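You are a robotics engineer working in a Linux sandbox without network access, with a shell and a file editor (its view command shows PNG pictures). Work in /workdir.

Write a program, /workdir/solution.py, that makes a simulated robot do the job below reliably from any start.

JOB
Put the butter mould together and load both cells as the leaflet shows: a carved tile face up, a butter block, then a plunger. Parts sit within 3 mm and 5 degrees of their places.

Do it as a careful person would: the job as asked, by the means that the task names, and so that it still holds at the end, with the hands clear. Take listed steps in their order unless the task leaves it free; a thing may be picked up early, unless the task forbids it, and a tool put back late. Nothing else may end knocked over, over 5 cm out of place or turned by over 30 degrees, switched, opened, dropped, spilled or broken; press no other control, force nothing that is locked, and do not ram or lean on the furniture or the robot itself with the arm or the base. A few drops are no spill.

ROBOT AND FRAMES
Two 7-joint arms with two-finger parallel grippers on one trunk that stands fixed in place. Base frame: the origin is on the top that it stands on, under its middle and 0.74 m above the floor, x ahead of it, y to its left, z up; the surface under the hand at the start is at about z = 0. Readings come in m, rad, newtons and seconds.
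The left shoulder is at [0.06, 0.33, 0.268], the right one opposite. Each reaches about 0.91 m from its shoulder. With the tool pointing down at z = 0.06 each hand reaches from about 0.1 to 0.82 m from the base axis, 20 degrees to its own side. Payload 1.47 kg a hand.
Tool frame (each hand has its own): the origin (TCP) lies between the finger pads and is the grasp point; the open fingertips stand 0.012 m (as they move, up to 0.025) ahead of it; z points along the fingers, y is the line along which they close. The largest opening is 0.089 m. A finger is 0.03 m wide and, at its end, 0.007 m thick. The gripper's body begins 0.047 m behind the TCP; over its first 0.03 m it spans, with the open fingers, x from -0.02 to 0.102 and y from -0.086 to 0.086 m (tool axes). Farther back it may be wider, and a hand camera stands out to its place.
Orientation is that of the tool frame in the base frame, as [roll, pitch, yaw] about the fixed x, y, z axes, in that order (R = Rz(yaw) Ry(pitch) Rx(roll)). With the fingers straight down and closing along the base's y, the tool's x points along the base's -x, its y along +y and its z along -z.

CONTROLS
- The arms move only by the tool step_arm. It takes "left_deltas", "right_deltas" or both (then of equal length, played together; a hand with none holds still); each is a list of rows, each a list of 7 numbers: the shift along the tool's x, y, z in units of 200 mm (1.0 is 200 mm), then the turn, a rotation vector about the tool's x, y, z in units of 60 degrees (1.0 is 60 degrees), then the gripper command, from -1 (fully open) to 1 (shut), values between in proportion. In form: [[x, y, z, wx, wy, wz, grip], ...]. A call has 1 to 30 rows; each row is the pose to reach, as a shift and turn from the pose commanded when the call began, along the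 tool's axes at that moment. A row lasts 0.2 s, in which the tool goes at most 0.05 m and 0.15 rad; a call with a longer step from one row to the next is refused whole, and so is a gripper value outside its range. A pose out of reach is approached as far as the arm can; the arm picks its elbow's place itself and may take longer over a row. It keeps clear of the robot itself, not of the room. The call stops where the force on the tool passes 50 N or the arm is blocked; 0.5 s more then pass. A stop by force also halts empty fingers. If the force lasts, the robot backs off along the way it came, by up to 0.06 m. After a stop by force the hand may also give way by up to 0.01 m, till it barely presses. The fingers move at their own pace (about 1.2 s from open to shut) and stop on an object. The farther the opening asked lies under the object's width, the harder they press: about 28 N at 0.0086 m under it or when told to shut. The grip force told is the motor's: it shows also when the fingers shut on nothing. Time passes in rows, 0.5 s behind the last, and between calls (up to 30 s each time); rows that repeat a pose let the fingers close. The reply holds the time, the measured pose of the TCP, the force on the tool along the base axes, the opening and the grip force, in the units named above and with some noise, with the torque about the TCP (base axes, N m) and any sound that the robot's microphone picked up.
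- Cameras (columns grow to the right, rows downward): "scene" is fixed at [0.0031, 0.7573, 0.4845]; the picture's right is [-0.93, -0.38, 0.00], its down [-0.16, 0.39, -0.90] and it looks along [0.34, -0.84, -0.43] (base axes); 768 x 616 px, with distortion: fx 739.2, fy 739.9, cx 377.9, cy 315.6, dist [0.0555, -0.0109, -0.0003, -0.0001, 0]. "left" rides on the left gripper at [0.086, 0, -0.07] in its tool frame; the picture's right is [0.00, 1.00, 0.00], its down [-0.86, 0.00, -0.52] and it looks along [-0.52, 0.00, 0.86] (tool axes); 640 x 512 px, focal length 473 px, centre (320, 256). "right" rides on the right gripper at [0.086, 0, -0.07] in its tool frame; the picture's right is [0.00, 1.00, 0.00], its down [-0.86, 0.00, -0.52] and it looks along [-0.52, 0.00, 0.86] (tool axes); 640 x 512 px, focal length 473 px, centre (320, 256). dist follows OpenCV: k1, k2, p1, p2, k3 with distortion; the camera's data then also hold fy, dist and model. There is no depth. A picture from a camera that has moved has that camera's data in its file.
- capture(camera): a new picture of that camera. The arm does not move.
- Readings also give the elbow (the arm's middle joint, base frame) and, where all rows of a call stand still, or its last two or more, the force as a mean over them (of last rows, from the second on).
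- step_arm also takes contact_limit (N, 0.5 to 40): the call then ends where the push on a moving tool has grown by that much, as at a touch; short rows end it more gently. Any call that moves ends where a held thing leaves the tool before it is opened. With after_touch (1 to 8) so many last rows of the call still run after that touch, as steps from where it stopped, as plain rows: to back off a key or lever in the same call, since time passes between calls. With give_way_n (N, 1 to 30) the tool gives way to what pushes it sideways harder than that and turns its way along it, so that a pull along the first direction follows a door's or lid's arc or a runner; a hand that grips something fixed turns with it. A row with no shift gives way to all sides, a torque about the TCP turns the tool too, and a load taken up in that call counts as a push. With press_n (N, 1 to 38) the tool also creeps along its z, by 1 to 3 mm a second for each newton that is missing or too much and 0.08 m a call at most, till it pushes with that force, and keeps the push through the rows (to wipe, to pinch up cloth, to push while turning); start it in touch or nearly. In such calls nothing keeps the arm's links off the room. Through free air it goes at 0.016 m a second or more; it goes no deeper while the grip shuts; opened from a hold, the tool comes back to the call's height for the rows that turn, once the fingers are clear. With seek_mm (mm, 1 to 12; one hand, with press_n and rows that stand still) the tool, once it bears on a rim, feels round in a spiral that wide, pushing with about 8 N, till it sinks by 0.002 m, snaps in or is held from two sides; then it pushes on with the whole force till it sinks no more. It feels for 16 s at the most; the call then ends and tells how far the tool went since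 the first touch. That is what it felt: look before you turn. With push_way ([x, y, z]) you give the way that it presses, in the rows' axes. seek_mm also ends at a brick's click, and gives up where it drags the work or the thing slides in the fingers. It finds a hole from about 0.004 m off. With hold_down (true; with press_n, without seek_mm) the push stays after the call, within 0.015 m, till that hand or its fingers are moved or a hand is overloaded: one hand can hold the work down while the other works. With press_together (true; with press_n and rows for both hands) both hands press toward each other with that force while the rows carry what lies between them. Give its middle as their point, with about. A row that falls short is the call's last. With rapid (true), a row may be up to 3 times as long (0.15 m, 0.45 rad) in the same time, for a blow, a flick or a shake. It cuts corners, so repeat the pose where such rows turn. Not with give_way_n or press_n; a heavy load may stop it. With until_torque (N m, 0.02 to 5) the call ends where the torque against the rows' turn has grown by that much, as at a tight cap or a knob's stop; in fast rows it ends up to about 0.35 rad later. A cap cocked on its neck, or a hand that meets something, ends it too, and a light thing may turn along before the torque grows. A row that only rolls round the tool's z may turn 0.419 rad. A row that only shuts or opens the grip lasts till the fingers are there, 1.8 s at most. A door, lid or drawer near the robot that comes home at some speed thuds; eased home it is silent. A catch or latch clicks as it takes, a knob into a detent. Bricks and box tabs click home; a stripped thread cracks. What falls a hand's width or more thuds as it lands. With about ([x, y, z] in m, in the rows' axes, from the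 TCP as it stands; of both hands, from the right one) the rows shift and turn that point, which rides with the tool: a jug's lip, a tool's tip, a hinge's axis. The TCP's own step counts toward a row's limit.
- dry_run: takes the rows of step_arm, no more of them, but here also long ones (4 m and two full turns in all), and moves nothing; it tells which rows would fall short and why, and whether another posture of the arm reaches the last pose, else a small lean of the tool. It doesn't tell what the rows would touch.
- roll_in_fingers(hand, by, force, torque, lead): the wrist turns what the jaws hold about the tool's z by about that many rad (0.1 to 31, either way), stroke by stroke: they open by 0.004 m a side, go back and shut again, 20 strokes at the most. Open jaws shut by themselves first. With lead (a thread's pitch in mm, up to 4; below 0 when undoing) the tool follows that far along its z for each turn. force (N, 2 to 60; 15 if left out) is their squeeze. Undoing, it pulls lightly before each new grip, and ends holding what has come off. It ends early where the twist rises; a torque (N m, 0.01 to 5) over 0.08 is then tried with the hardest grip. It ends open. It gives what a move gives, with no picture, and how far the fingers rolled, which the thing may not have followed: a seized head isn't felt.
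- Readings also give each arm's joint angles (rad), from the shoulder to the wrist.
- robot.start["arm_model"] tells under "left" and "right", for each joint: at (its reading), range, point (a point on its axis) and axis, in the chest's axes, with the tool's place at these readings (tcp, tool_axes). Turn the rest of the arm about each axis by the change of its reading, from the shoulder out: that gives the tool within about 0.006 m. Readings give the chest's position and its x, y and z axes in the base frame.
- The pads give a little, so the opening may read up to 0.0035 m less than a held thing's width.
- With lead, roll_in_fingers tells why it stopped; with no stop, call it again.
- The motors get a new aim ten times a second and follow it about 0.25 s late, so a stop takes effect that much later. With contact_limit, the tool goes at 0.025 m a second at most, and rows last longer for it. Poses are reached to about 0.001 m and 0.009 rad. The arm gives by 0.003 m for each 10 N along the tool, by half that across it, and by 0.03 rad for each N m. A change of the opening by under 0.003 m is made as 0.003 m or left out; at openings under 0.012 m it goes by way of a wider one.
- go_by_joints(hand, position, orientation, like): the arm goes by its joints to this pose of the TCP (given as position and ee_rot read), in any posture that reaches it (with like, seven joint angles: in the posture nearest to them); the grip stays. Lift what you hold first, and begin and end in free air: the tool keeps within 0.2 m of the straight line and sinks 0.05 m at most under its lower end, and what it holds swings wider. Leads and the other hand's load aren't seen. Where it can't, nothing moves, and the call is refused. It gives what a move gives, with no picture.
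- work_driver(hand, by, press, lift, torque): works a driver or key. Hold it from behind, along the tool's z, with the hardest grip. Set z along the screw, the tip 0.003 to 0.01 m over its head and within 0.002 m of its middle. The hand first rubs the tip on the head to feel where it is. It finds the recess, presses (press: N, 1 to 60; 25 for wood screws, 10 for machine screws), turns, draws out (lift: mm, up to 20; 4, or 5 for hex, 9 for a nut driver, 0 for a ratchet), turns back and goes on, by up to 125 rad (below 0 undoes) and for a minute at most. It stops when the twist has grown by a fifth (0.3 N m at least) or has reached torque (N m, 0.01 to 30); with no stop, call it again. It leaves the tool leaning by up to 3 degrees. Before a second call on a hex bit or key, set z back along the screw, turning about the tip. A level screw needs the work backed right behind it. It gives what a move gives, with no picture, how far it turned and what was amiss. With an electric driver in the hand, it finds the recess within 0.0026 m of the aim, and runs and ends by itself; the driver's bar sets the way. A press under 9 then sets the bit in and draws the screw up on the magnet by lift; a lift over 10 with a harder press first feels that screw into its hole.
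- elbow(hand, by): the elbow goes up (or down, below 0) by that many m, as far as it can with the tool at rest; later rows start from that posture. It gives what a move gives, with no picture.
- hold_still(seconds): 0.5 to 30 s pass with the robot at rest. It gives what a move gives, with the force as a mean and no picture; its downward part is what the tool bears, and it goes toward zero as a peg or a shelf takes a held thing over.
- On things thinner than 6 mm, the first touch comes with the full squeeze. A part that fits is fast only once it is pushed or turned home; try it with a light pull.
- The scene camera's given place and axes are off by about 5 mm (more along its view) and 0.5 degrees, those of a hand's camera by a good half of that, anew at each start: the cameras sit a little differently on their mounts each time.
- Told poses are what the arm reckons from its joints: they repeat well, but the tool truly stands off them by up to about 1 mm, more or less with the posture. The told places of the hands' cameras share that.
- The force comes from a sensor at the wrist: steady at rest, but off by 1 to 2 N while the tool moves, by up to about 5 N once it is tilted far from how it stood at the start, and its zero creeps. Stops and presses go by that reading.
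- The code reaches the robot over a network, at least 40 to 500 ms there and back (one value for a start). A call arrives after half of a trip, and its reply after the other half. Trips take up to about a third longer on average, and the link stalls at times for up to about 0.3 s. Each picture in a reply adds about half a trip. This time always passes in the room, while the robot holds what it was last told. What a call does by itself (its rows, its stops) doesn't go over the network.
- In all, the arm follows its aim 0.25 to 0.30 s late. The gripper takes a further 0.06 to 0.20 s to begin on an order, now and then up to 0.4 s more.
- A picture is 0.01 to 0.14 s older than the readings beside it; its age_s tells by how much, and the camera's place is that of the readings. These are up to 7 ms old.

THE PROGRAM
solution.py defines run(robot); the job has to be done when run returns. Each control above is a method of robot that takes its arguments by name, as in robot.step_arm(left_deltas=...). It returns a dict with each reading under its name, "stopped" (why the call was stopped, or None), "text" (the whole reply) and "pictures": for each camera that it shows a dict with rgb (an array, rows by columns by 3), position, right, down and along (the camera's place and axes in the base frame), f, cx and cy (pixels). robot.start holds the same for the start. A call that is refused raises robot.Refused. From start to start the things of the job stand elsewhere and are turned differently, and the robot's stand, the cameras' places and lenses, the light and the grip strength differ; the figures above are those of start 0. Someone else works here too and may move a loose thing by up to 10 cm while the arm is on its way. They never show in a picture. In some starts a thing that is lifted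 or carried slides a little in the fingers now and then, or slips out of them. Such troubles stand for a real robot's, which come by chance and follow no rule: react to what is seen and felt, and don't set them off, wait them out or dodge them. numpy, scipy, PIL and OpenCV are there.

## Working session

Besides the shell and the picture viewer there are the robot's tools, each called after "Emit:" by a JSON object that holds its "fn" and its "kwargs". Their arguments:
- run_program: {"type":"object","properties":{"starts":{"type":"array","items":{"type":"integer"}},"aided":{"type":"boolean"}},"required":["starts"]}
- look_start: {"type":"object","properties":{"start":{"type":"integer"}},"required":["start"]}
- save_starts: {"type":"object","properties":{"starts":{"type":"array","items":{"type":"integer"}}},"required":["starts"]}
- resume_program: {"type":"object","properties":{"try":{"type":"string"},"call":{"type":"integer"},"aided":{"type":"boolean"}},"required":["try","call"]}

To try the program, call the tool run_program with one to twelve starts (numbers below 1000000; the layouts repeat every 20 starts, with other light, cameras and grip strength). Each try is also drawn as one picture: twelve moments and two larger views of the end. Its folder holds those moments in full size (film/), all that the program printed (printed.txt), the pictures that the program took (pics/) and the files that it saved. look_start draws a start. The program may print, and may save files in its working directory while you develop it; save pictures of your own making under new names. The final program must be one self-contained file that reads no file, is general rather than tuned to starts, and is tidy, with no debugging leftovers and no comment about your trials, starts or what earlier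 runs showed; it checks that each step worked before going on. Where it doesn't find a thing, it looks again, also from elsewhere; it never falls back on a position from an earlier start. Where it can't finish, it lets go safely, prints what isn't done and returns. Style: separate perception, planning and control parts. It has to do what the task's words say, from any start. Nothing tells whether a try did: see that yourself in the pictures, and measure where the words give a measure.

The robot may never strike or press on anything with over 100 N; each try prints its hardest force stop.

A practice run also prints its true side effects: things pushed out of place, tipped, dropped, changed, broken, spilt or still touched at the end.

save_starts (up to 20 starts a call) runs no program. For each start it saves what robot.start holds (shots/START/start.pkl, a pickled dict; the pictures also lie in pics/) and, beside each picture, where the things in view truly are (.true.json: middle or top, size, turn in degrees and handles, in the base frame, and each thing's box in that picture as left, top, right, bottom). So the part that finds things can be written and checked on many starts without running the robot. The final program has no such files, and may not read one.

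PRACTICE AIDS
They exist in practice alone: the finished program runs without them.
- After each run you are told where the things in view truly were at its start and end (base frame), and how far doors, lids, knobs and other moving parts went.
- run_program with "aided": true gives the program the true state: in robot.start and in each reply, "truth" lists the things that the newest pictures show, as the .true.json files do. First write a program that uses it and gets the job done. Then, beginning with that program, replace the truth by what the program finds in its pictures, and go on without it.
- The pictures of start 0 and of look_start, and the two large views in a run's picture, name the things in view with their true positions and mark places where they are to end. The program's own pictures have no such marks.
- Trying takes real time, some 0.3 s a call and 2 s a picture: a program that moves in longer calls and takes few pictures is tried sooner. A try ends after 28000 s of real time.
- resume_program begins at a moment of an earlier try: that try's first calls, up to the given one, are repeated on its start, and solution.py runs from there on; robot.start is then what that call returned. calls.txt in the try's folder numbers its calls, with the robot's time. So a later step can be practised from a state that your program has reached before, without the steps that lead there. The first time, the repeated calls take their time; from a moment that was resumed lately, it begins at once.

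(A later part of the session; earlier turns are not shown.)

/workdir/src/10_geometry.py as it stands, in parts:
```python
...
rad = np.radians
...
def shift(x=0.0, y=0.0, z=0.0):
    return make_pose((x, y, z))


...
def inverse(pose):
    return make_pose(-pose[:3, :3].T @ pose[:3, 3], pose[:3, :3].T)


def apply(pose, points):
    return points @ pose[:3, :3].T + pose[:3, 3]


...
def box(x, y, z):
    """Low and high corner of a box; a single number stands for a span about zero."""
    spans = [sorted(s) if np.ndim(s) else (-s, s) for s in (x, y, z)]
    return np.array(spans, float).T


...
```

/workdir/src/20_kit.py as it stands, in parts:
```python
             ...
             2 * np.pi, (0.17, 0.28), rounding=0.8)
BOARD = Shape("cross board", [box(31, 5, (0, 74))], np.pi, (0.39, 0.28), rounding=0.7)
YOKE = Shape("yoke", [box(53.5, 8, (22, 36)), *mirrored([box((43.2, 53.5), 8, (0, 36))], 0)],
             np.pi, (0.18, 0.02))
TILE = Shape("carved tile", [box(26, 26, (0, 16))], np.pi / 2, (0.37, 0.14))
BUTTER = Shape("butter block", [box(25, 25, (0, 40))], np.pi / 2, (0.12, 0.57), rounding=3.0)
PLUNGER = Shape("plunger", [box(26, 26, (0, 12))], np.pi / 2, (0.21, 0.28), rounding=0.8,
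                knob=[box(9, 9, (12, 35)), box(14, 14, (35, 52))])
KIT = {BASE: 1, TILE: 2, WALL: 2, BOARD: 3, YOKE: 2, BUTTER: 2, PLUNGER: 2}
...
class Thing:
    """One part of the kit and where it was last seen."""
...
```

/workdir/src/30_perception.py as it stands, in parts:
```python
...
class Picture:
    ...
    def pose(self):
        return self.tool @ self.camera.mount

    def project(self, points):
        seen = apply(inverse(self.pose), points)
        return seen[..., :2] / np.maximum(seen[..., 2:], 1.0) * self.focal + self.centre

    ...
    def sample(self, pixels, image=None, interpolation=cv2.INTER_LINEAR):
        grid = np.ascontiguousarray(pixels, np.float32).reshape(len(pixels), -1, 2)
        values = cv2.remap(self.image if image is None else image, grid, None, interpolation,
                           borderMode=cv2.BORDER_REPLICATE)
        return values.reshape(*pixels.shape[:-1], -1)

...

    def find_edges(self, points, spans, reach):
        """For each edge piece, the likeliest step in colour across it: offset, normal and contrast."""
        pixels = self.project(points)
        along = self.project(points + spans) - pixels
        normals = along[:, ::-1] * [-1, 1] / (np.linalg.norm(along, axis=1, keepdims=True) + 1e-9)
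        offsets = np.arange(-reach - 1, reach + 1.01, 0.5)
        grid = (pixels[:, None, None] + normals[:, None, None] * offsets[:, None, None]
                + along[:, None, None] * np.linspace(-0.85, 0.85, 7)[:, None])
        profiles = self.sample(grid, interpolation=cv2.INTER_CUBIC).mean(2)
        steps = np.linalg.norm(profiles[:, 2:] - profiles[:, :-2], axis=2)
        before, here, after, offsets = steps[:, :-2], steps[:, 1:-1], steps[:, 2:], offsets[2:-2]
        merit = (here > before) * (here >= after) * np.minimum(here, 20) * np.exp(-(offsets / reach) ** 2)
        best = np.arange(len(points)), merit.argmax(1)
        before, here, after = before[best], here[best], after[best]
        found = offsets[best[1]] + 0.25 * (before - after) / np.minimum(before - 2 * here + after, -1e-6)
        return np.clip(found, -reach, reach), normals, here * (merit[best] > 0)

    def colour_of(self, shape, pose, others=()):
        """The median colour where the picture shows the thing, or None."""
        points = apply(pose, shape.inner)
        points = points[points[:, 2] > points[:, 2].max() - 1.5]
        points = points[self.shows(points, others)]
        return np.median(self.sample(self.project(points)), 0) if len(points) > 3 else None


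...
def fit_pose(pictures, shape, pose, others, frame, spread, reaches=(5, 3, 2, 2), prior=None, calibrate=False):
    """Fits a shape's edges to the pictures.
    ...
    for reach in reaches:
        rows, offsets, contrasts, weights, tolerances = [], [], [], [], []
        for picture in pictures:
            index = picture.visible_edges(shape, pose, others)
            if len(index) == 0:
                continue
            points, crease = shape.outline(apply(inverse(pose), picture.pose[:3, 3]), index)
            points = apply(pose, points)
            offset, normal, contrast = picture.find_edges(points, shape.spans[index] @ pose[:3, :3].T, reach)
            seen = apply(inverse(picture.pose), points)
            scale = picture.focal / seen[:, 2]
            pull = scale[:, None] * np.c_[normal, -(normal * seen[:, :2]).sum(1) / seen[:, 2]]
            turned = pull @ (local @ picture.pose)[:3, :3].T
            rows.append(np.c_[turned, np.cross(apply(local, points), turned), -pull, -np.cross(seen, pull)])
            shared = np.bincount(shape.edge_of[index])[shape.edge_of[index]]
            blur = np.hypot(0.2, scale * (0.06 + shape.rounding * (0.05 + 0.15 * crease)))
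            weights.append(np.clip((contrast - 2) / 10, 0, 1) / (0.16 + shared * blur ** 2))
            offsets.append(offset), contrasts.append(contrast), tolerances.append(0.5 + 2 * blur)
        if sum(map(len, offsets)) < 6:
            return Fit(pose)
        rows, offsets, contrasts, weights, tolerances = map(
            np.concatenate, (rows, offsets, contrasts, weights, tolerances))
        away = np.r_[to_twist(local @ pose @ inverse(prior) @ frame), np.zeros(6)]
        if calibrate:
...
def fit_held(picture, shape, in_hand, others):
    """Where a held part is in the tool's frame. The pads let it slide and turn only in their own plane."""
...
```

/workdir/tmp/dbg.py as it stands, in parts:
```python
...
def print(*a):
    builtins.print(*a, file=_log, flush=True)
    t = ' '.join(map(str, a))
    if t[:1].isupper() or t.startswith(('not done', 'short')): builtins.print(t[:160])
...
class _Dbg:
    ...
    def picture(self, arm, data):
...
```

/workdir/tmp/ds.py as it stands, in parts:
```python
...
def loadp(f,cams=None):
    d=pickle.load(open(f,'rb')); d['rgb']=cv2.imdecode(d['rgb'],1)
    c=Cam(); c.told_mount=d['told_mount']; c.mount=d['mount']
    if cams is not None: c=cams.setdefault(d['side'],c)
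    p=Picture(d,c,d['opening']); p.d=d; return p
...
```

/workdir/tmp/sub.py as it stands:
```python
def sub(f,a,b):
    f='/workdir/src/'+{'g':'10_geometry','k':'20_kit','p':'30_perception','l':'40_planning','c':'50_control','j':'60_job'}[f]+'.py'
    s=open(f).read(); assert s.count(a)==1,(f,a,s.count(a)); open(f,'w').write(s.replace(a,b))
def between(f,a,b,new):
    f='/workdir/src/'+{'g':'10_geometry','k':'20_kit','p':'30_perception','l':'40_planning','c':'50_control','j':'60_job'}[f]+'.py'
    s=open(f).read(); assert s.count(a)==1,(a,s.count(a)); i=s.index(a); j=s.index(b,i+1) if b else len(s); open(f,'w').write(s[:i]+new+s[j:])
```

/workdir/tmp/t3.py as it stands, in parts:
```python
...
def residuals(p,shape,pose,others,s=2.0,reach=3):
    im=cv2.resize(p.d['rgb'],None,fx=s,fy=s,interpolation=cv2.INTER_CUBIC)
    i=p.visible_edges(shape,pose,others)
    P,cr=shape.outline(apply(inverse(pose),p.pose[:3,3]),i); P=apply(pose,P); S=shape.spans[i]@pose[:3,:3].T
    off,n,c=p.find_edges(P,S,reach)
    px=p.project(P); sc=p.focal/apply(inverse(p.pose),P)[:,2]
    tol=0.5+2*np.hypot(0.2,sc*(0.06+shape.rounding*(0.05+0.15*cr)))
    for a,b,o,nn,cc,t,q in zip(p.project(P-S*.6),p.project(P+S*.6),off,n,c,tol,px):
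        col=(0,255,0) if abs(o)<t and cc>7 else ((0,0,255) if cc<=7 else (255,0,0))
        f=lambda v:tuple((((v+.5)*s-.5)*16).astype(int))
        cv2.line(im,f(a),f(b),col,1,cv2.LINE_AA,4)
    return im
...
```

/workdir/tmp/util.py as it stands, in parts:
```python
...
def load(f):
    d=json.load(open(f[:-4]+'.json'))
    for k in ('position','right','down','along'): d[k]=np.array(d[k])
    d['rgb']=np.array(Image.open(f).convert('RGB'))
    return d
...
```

Emit:
{"fn": "run_program", "kwargs": {"starts": [0], "aided": true}}

```text
start 0: the program ran to its end; ended at 35 s after 83 calls; force stops 0; side effects: none; picture: runs/013_start0/film.png
truly, at the start (base frame, m): mould base middle [0.394, -0.105, 0.015], turned 12.0 degrees; long mould wall middle [0.403, 0.256, 0.042], turned -68.0 degrees; long mould wall middle [0.357, 0.237, 0.042], turned 112.0 degrees; cross board middle [0.272, 0.192, 0.041], turned -68.0 degrees; cross board middle [0.291, 0.146, 0.041], turned -68.0 degrees; cross board middle [0.31, 0.1, 0.041], turned -68.0 degrees; mould yoke middle [0.237, 0.302, 0.022], turned -68.0 degrees; mould yoke middle [0.257, 0.251, 0.022], turned -68.0 degrees; carved tile middle [0.418, -0.284, 0.012], turned -88.0 degrees; butter block middle [0.415, -0.379, 0.024], turned -95.0 degrees; butter plunger middle [0.412, -0.474, 0.03], turned -92.0 degrees; carved tile middle [0.308, -0.28, 0.012], turned -97.0 degrees; butter block middle [0.267, -0.382, 0.024], turned 76.0 degrees; butter plunger middle [0.302, -0.47, 0.03], turned -87.0 degrees; mould leaflet middle [0.658, -0.083, 0.133], turned -88.0 degrees; print tray middle [0.359, -0.377, 0.006], turned -92.0 degrees
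truly, at the end (base frame, m): mould base middle [0.394, -0.105, 0.015], turned 12.0 degrees; long mould wall middle [0.403, 0.256, 0.042], turned -68.0 degrees; long mould wall middle [0.357, 0.237, 0.042], turned 112.0 degrees; cross board middle [0.272, 0.192, 0.041], turned -68.0 degrees; cross board middle [0.291, 0.146, 0.041], turned -68.0 degrees; cross board middle [0.31, 0.1, 0.041], turned -68.0 degrees; mould yoke middle [0.237, 0.302, 0.022], turned -68.0 degrees; mould yoke middle [0.257, 0.251, 0.022], turned -68.0 degrees; carved tile middle [0.418, -0.284, 0.012], turned -88.0 degrees; butter block middle [0.415, -0.379, 0.024], turned -95.0 degrees; butter plunger middle [0.412, -0.474, 0.03], turned -92.0 degrees; carved tile middle [0.308, -0.28, 0.012], turned -97.0 degrees; butter block middle [0.267, -0.382, 0.024], turned 76.0 degrees; butter plunger middle [0.302, -0.47, 0.03], turned -87.0 degrees; wall tray middle [0.324, 0.224, 0.006], turned -68.0 degrees; print tray middle [0.359, -0.377, 0.006], turned -92.0 degrees
Joints [-0.091, -0.576, 0.342, 2.679, 0.215, 1.016, -0.087]
Keys ['stopped', 'text', 'left hand would fall short', 'truth', 'pictures']
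```

```bash
cd /workdir; sed -n '3,4p' runs/013_start0/log.txt | cut -c1-900; echo; tail -n +3 runs/013_start0/log.txt | awk '{k=$1" "$2" "$3; s=($0 ~ /short/)?"X":"ok"; a[k]=a[k]" "$4":"s"("$5")"; if(!(k in o)){o[k]=++n; ord[n]=k}} END{for(i=1;i<=n;i++) print ord[i], a[ord[i]]}'; tail -n +3 runs/013_start0/log.txt | cut -d' ' -f6- | sed 's/[0-9.]\+/N/g' | sort | uniq -c | sort -rn | cut -c1-420 | head -8
```

```text
130 35 0 0 1.4 left hand would fall short: row 2, 3 (row 2: joint 2, 4 at its end (1 is at the shoulder); short by 0.033 m and 0.0 rad; another posture of the arm reaches the last pose)
130 35 0 8 1.0 left hand would fall short: row 3 (row 3: joint 2, 4 at its end (1 is at the shoulder); short by 0.01 m and 0.0 rad; another posture of the arm reaches the last pose)

130 35 0  0:X(1.4) 8:X(1.0) 15:ok(1.5) 22:ok(0.7)
130 35 45  0:X(1.0) 8:X(0.9) 15:ok(0.8) 22:ok(0.8)
130 80 0  0:X(0.9) 8:ok(1.1) 15:ok(0.7) 22:ok(0.6)
130 80 45  0:X(0.9) 8:ok(0.8) 15:ok(0.8) 22:ok(0.5)
150 35 0  0:X(1.0) 8:ok(0.9) 15:ok(0.6) 22:ok(0.6)
150 35 45  0:X(1.0) 8:ok(0.8) 15:ok(0.9) 22:ok(0.8)
150 80 0  0:ok(1.0) 8:ok(1.1) 15:ok(1.1) 22:ok(0.7)
150 80 45  0:ok(1.0) 8:ok(0.9) 15:ok(0.6) 22:ok(0.6)
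170 35 0  0:ok(1.0) 8:ok(0.6) 15:ok(0.6) 22:ok(0.5)
170 35 45  0:ok(0.9) 8:ok(0.8) 15:ok(0.6) 22:ok(0.4)
170 80 0  0:ok(1.0) 8:ok(0.7) 15:ok(0.6) 22:ok(1.0)
170 80 45  0:ok(0.9) 8:ok(0.6) 15:ok(0.7) 22:ok(0.6)
190 35 0  0:ok(0.9) 8:ok(0.6) 15:ok(0.8) 22:ok(0.6)
190 35 45  0:ok(0.9) 8:ok(0.7) 15:ok(0.7) 22:ok(0.7)
190 80 0  0:ok(1.0) 8:ok(0.7) 15:ok(0.7) 22:ok(0.8)
190 80 45  0:ok(0.9) 8:ok(0.6) 15:ok(0.6) 22:ok(0.6)
210 35 0  0:ok(0.8) 8:ok(0.7) 15:ok(0.4) 22:ok(0.6)
210 35 45  0:ok(0.6) 8:ok(0.7) 15:ok(0.6) 22:ok(0.4)
210 80 0  0:ok(0.6) 8:ok(0.4) 15:ok(0.7) 22:ok(0.6)
210 80 45  0:ok(1.1) 8:ok(0.7) 15:ok(0.7) 22:ok(0.7)
     72 every row is in reach
      4 left hand would fall short: row N, N (row N: joint N, N at its end (N is at the shoulder); short by N m and N rad; another posture of the arm reaches the last pose)
      4 left hand would fall short: row N (row N: joint N, N at its end (N is at the shoulder); short by N m and N rad; another posture of the arm reaches the last pose)
```

```bash
cd /workdir; for d in runs/008_* runs/007_*; do echo $d $(stat -c %y $d/p001.pkl | cut -c12-19) $(stat -c %y $(ls $d/p0*.pkl | tail -1) | cut -c12-19); done; python3 - <<'E'
import re
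L=[l.split() for l in open('runs/012_start0/calls.txt')]
prev=0;out=[]
for l in L:
    if not l[0].isdigit(): continue
    t=float(l[1]); out.append((int(l[0]),round(t-prev,1),l[3][0])); prev=t
print(' '.join(f'{d}{k}' for i,d,k in out[118:200]))
E
```

```text
runs/008_start14 14:50:21 14:50:53
runs/008_start15 14:50:22 14:50:54
runs/008_start17 14:50:24 14:50:57
runs/008_start19 14:51:03 14:51:33
runs/008_start31 14:50:19 14:51:04
runs/008_start43 14:51:05 14:51:40
runs/008_start62 14:50:50 14:51:22
runs/008_start9 14:50:47 14:51:17
runs/007_start25 14:48:30 14:49:21
runs/007_start36 14:48:42 14:49:16
1.3s 1.1s 1.3s 1.1s 1.3s 1.0s 1.3s 2.4s 2.8s 1.7s 1.8s 1.7s 0.3c 2.3s 1.5s 0.3c 1.4s 3.3s 0.4c 2.0s 1.7s 2.1s 3.2s 1.2s 0.3c 2.3s 1.0s 1.3s 2.3s 3.9s 2.3s 1.7s 1.8s 1.8s 0.3c 3.5s 1.6s 0.4c 1.4s 3.3s 0.3c 2.1s 1.6s 2.3s 3.3s 1.5s 0.3c 2.2s 2.5s 3.9s 2.3s 2.7s 0.3c 2.2s 1.1s 1.3s 2.4s 3.9s 2.3s 1.6s 1.9s 1.6s 0.3c 3.6s 1.7s 0.3c 1.4s 3.3s 0.3c 2.0s 1.7s 2.3s 3.2s 1.5s 0.3c 2.3s 1.1s 1.2s 1.1s 1.3s 1.1s 1.2s
```

```bash
cd /workdir; cat > tmp/t6.py <<'E'
__name__='x'
exec(open('/workdir/tmp/t3.py').read())
SH={s.name:s for s in KIT}
R='/workdir/runs/012_start0/'
ims=[]
for n,crop in ((38,(130,500,260,380)),(43,(130,500,260,380)),(47,(90,510,260,380)),(17,(90,510,180,460))):
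    p=loadp(R+f'p{n:03d}.pkl'); s=SH[p.d['load'][0]]; ih=p.d['load'][1]
    pads=p.tool@shift(z=17)
    f=fit_pose([p],s,p.tool@ih,[],pads,[0.7,0.7,0.5,rad(.15),rad(.2),rad(.5)],(9,6,4,3,3))
    im=residuals(p,s,f.pose,[],3)[crop[0]*3:crop[1]*3,crop[2]*3:crop[3]*3]
    ims.append(np.pad(im,[(0,1260-im.shape[0]),(0,0),(0,0)]))
Image.fromarray(np.hstack(ims)).save('/workdir/tmp/m1.png')
E
python3 tmp/t6.py
```

```text
(no output)
```

View /workdir/tmp/m1.png

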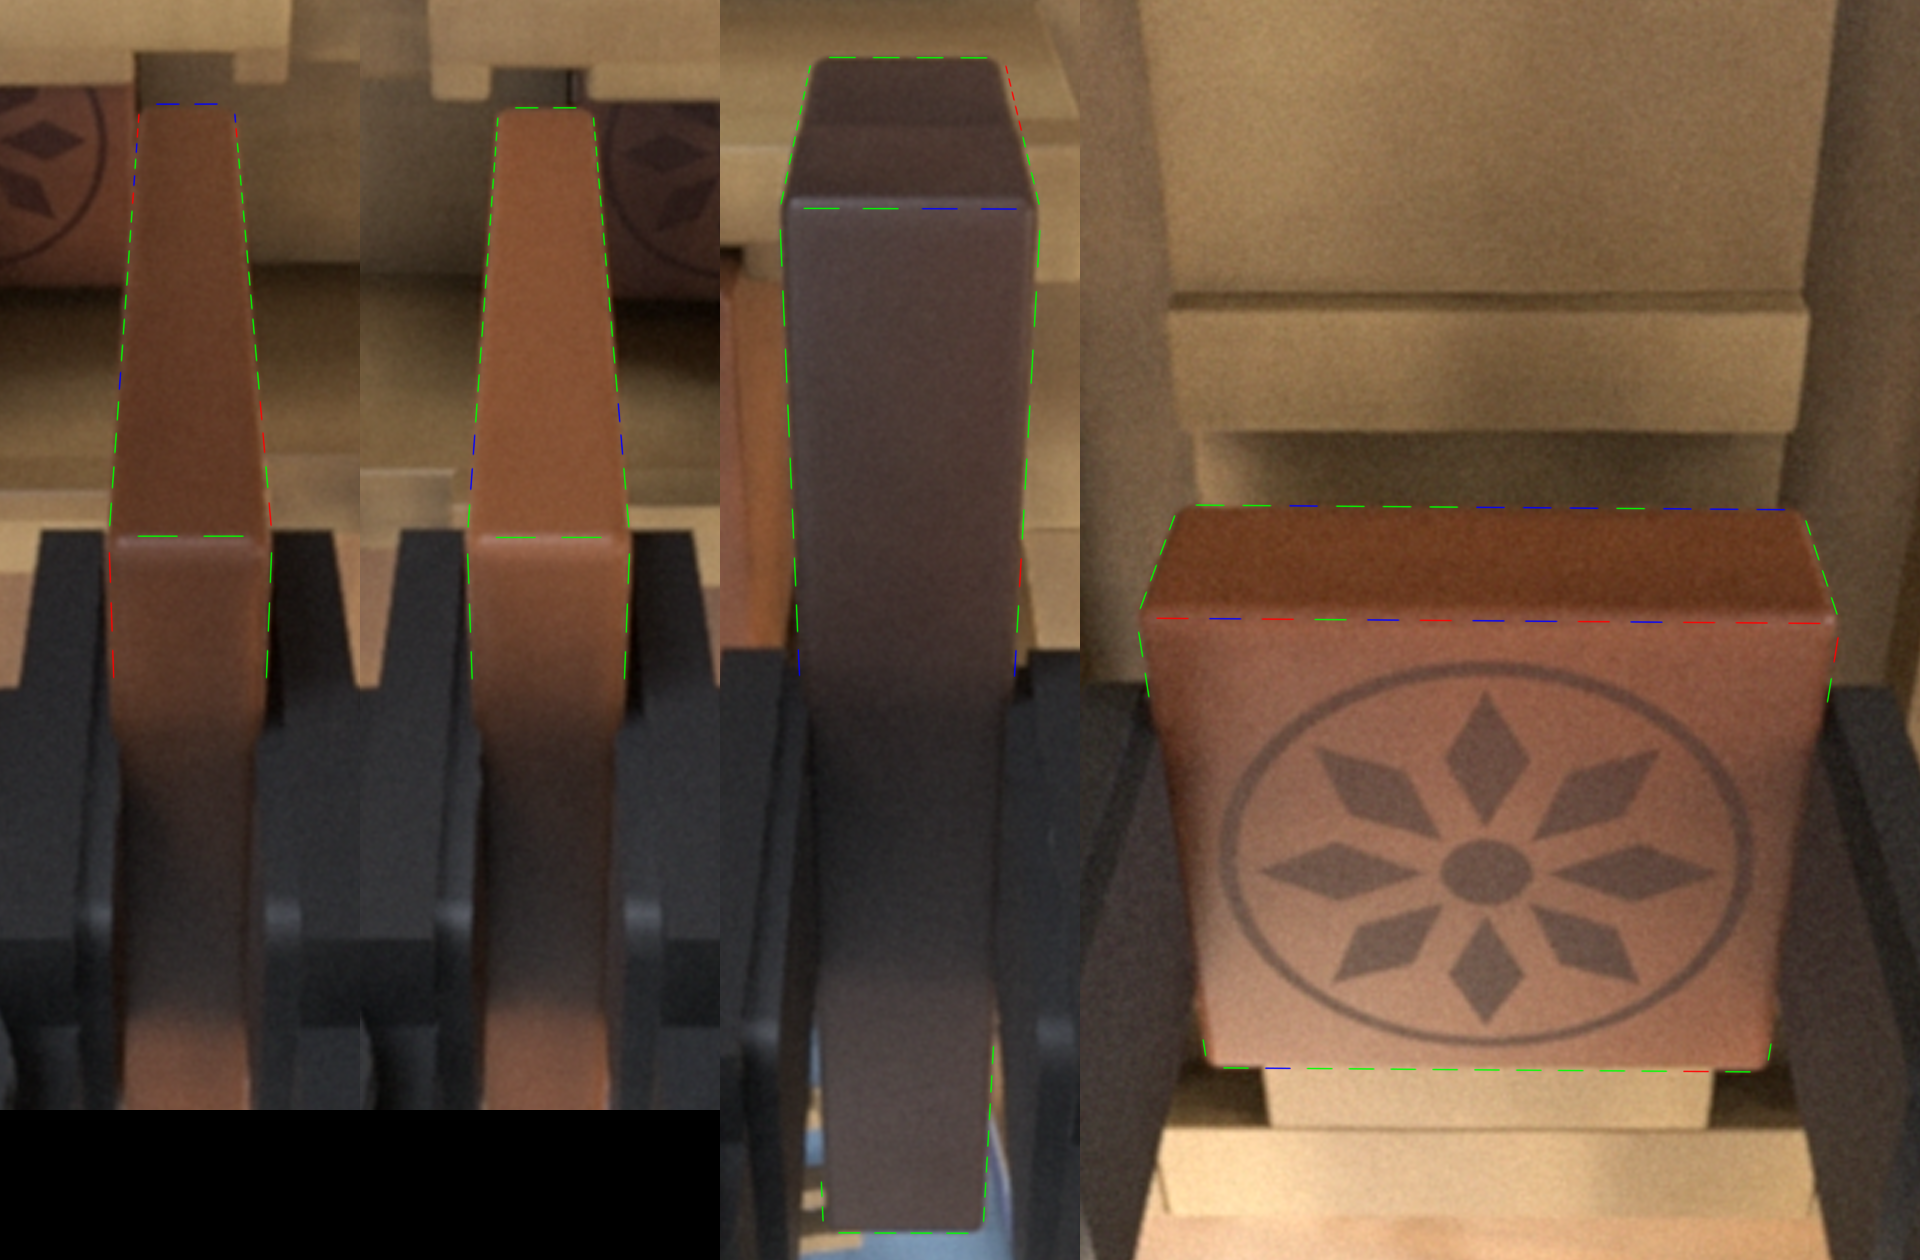

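```bash
cd /workdir; python3 - <<'E'
import sys; sys.path.insert(0,'/workdir/tmp')
from sub import *
between('p','    def find_edges(','    def colour_of','''    def find_edges(self, points, spans, reach, softness):
        """For each edge piece, the likeliest step in colour across it: offset, normal and contrast.

        Softness, at least 1, is the width in pixels over which a piece's step is spread.
        """
        pixels = self.project(points)
        along = self.project(points + spans) - pixels
        normals = along[:, ::-1] * [-1, 1] / (np.linalg.norm(along, axis=1, keepdims=True) + 1e-9)
        offsets = softness[:, None] * np.arange(-reach - 1, reach + 1.01, 0.5)
        across = offsets[:, :, None] + (softness[:, None, None] - 1) * np.array([0, 2, -3, 1, -2, 3, -1]) / 2.5
        grid = (pixels[:, None, None] + normals[:, None, None] * across[..., None]
                + along[:, None, None] * np.linspace(-0.85, 0.85, 7)[:, None])
        profiles = self.sample(grid, interpolation=cv2.INTER_CUBIC).mean(2)
        steps = np.linalg.norm(profiles[:, 2:] - profiles[:, :-2], axis=2)
        before, here, after, offsets = steps[:, :-2], steps[:, 1:-1], steps[:, 2:], offsets[:, 2:-2]
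        nearness = np.exp(-(offsets / (reach + softness[:, None] - 1)) ** 2)
        merit = (here > before) * (here >= after) * np.minimum(here, 20) * nearness * (nearness > 0.1)
        best = np.arange(len(points)), merit.argmax(1)
        before, here, after = before[best], here[best], after[best]
        finer = np.clip(0.25 * (before - after) / np.minimum(before - 2 * here + after, -1e-6), -0.25, 0.25)
        return offsets[best] + softness * finer, normals, here * (merit[best] > 0)

''')
sub('p','''            offset, normal, contrast = picture.find_edges(points, shape.spans[index] @ pose[:3, :3].T, reach)
            seen = apply(inverse(picture.pose), points)
            scale = picture.focal / seen[:, 2]
''','''            seen = apply(inverse(picture.pose), points)
            scale = picture.focal / seen[:, 2]
            softness = np.clip(0.55 * shape.rounding * scale * crease, 1, 6)
            offset, normal, contrast = picture.find_edges(points, shape.spans[index] @ pose[:3, :3].T, reach, softness)
''')
sub('p','(0.06 + shape.rounding * (0.05 + 0.15 * crease))','(0.06 + shape.rounding * (0.05 + 0.2 * crease))')
sub('k','(0.39, 0.28), rounding=0.7)','(0.39, 0.28), rounding=1.0)')
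sub('k','''box(53.5, 8, (22, 36))''','''box(53.5, 8, (21, 36))''')
sub('k','''np.pi, (0.18, 0.02))''','''np.pi, (0.18, 0.02), rounding=1.0)''')
sub('k','''(0.37, 0.14))''','''(0.37, 0.14), rounding=1.0)''')
sub('k','''(0.21, 0.28), rounding=0.8''','''(0.21, 0.28), rounding=1.0''')
E
sed -i 's/off,n,c=p.find_edges(P,S,reach)/sc=p.focal\/apply(inverse(p.pose),P)[:,2]; off,n,c=p.find_edges(P,S,reach,np.clip(0.55*shape.rounding*sc*cr,1,6))/; s/0.15\*cr/0.2*cr/' tmp/t3.py
cat > tmp/t7.py <<'E'
exec(open('/workdir/tmp/ds.py').read())
SH={s.name:s for s in KIT}
R=glob.glob('/workdir/runs/'+sys.argv[1]+'*')[0]
prev=None
for f in sorted(glob.glob(R+'/p0*.pkl')):
    d=pickle.load(open(f,'rb'))
    if d['tag']=='over' and prev!='over':
        p=loadp(f); s=SH[d['load'][0]]; print(f[-7:-4],s.name)
        fit_held(p,s,d['load'][1],[Thing(SH[n],q) for n,q,_ in d['things']])
    prev=d['tag']
E
python3 tmp/t7.py 012
```

```text
017 carved tile
   held firm [ 1.65  0.21  1.21 -0.    0.05  0.02] 0.93 48
   held slid [ 1.71  0.21  1.62  0.   -0.67  0.01] 0.98 48
021 carved tile
   held firm [ 0.8   0.17 -0.7   0.01 -0.02 -0.03] 0.89 48
   held slid [ 1.06  0.21 -1.    0.01 -0.46 -0.1 ] 0.91 48
025 long wall
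   held firm [-0.12 -0.25  0.13  0.04 -0.08 -0.09] 0.96 54
   held slid [-0.29 -0.27  0.04  0.09 -0.58 -0.06] 0.98 55
030 long wall
   held firm [-0.16 -0.26  1.    0.01 -0.02 -0.11] 0.61 54
   held slid [-0.21 -0.46  4.49 -0.02 -0.41  0.  ] 0.93 57
034 cross board
   held firm [ 0.17 -0.13  0.08  0.02  0.   -0.07] 0.56 48
   held slid [ 0.77 -0.33 10.54  0.    1.57 -0.07] 1.0 48
038 cross board
   held firm [-0.22 -0.25 -0.13  0.   -0.02 -0.1 ] 0.68 48
   held slid [ 1.68 -0.43 -0.55  0.01  4.68 -0.14] 0.9 50
043 cross board
   held firm [ 0.19 -0.37 -0.05  0.01 -0.04 -0.11] 0.99 46
   held slid [ 2.01 -0.41 -2.68  0.   -1.05 -0.09] 0.99 48
047 yoke
   held firm [ 0.21 -0.5   0.73 -0.    0.09  0.08] 0.9 52
   held slid [ 0.36 -0.53  1.66 -0.01 -0.96  0.09] 0.98 52
```

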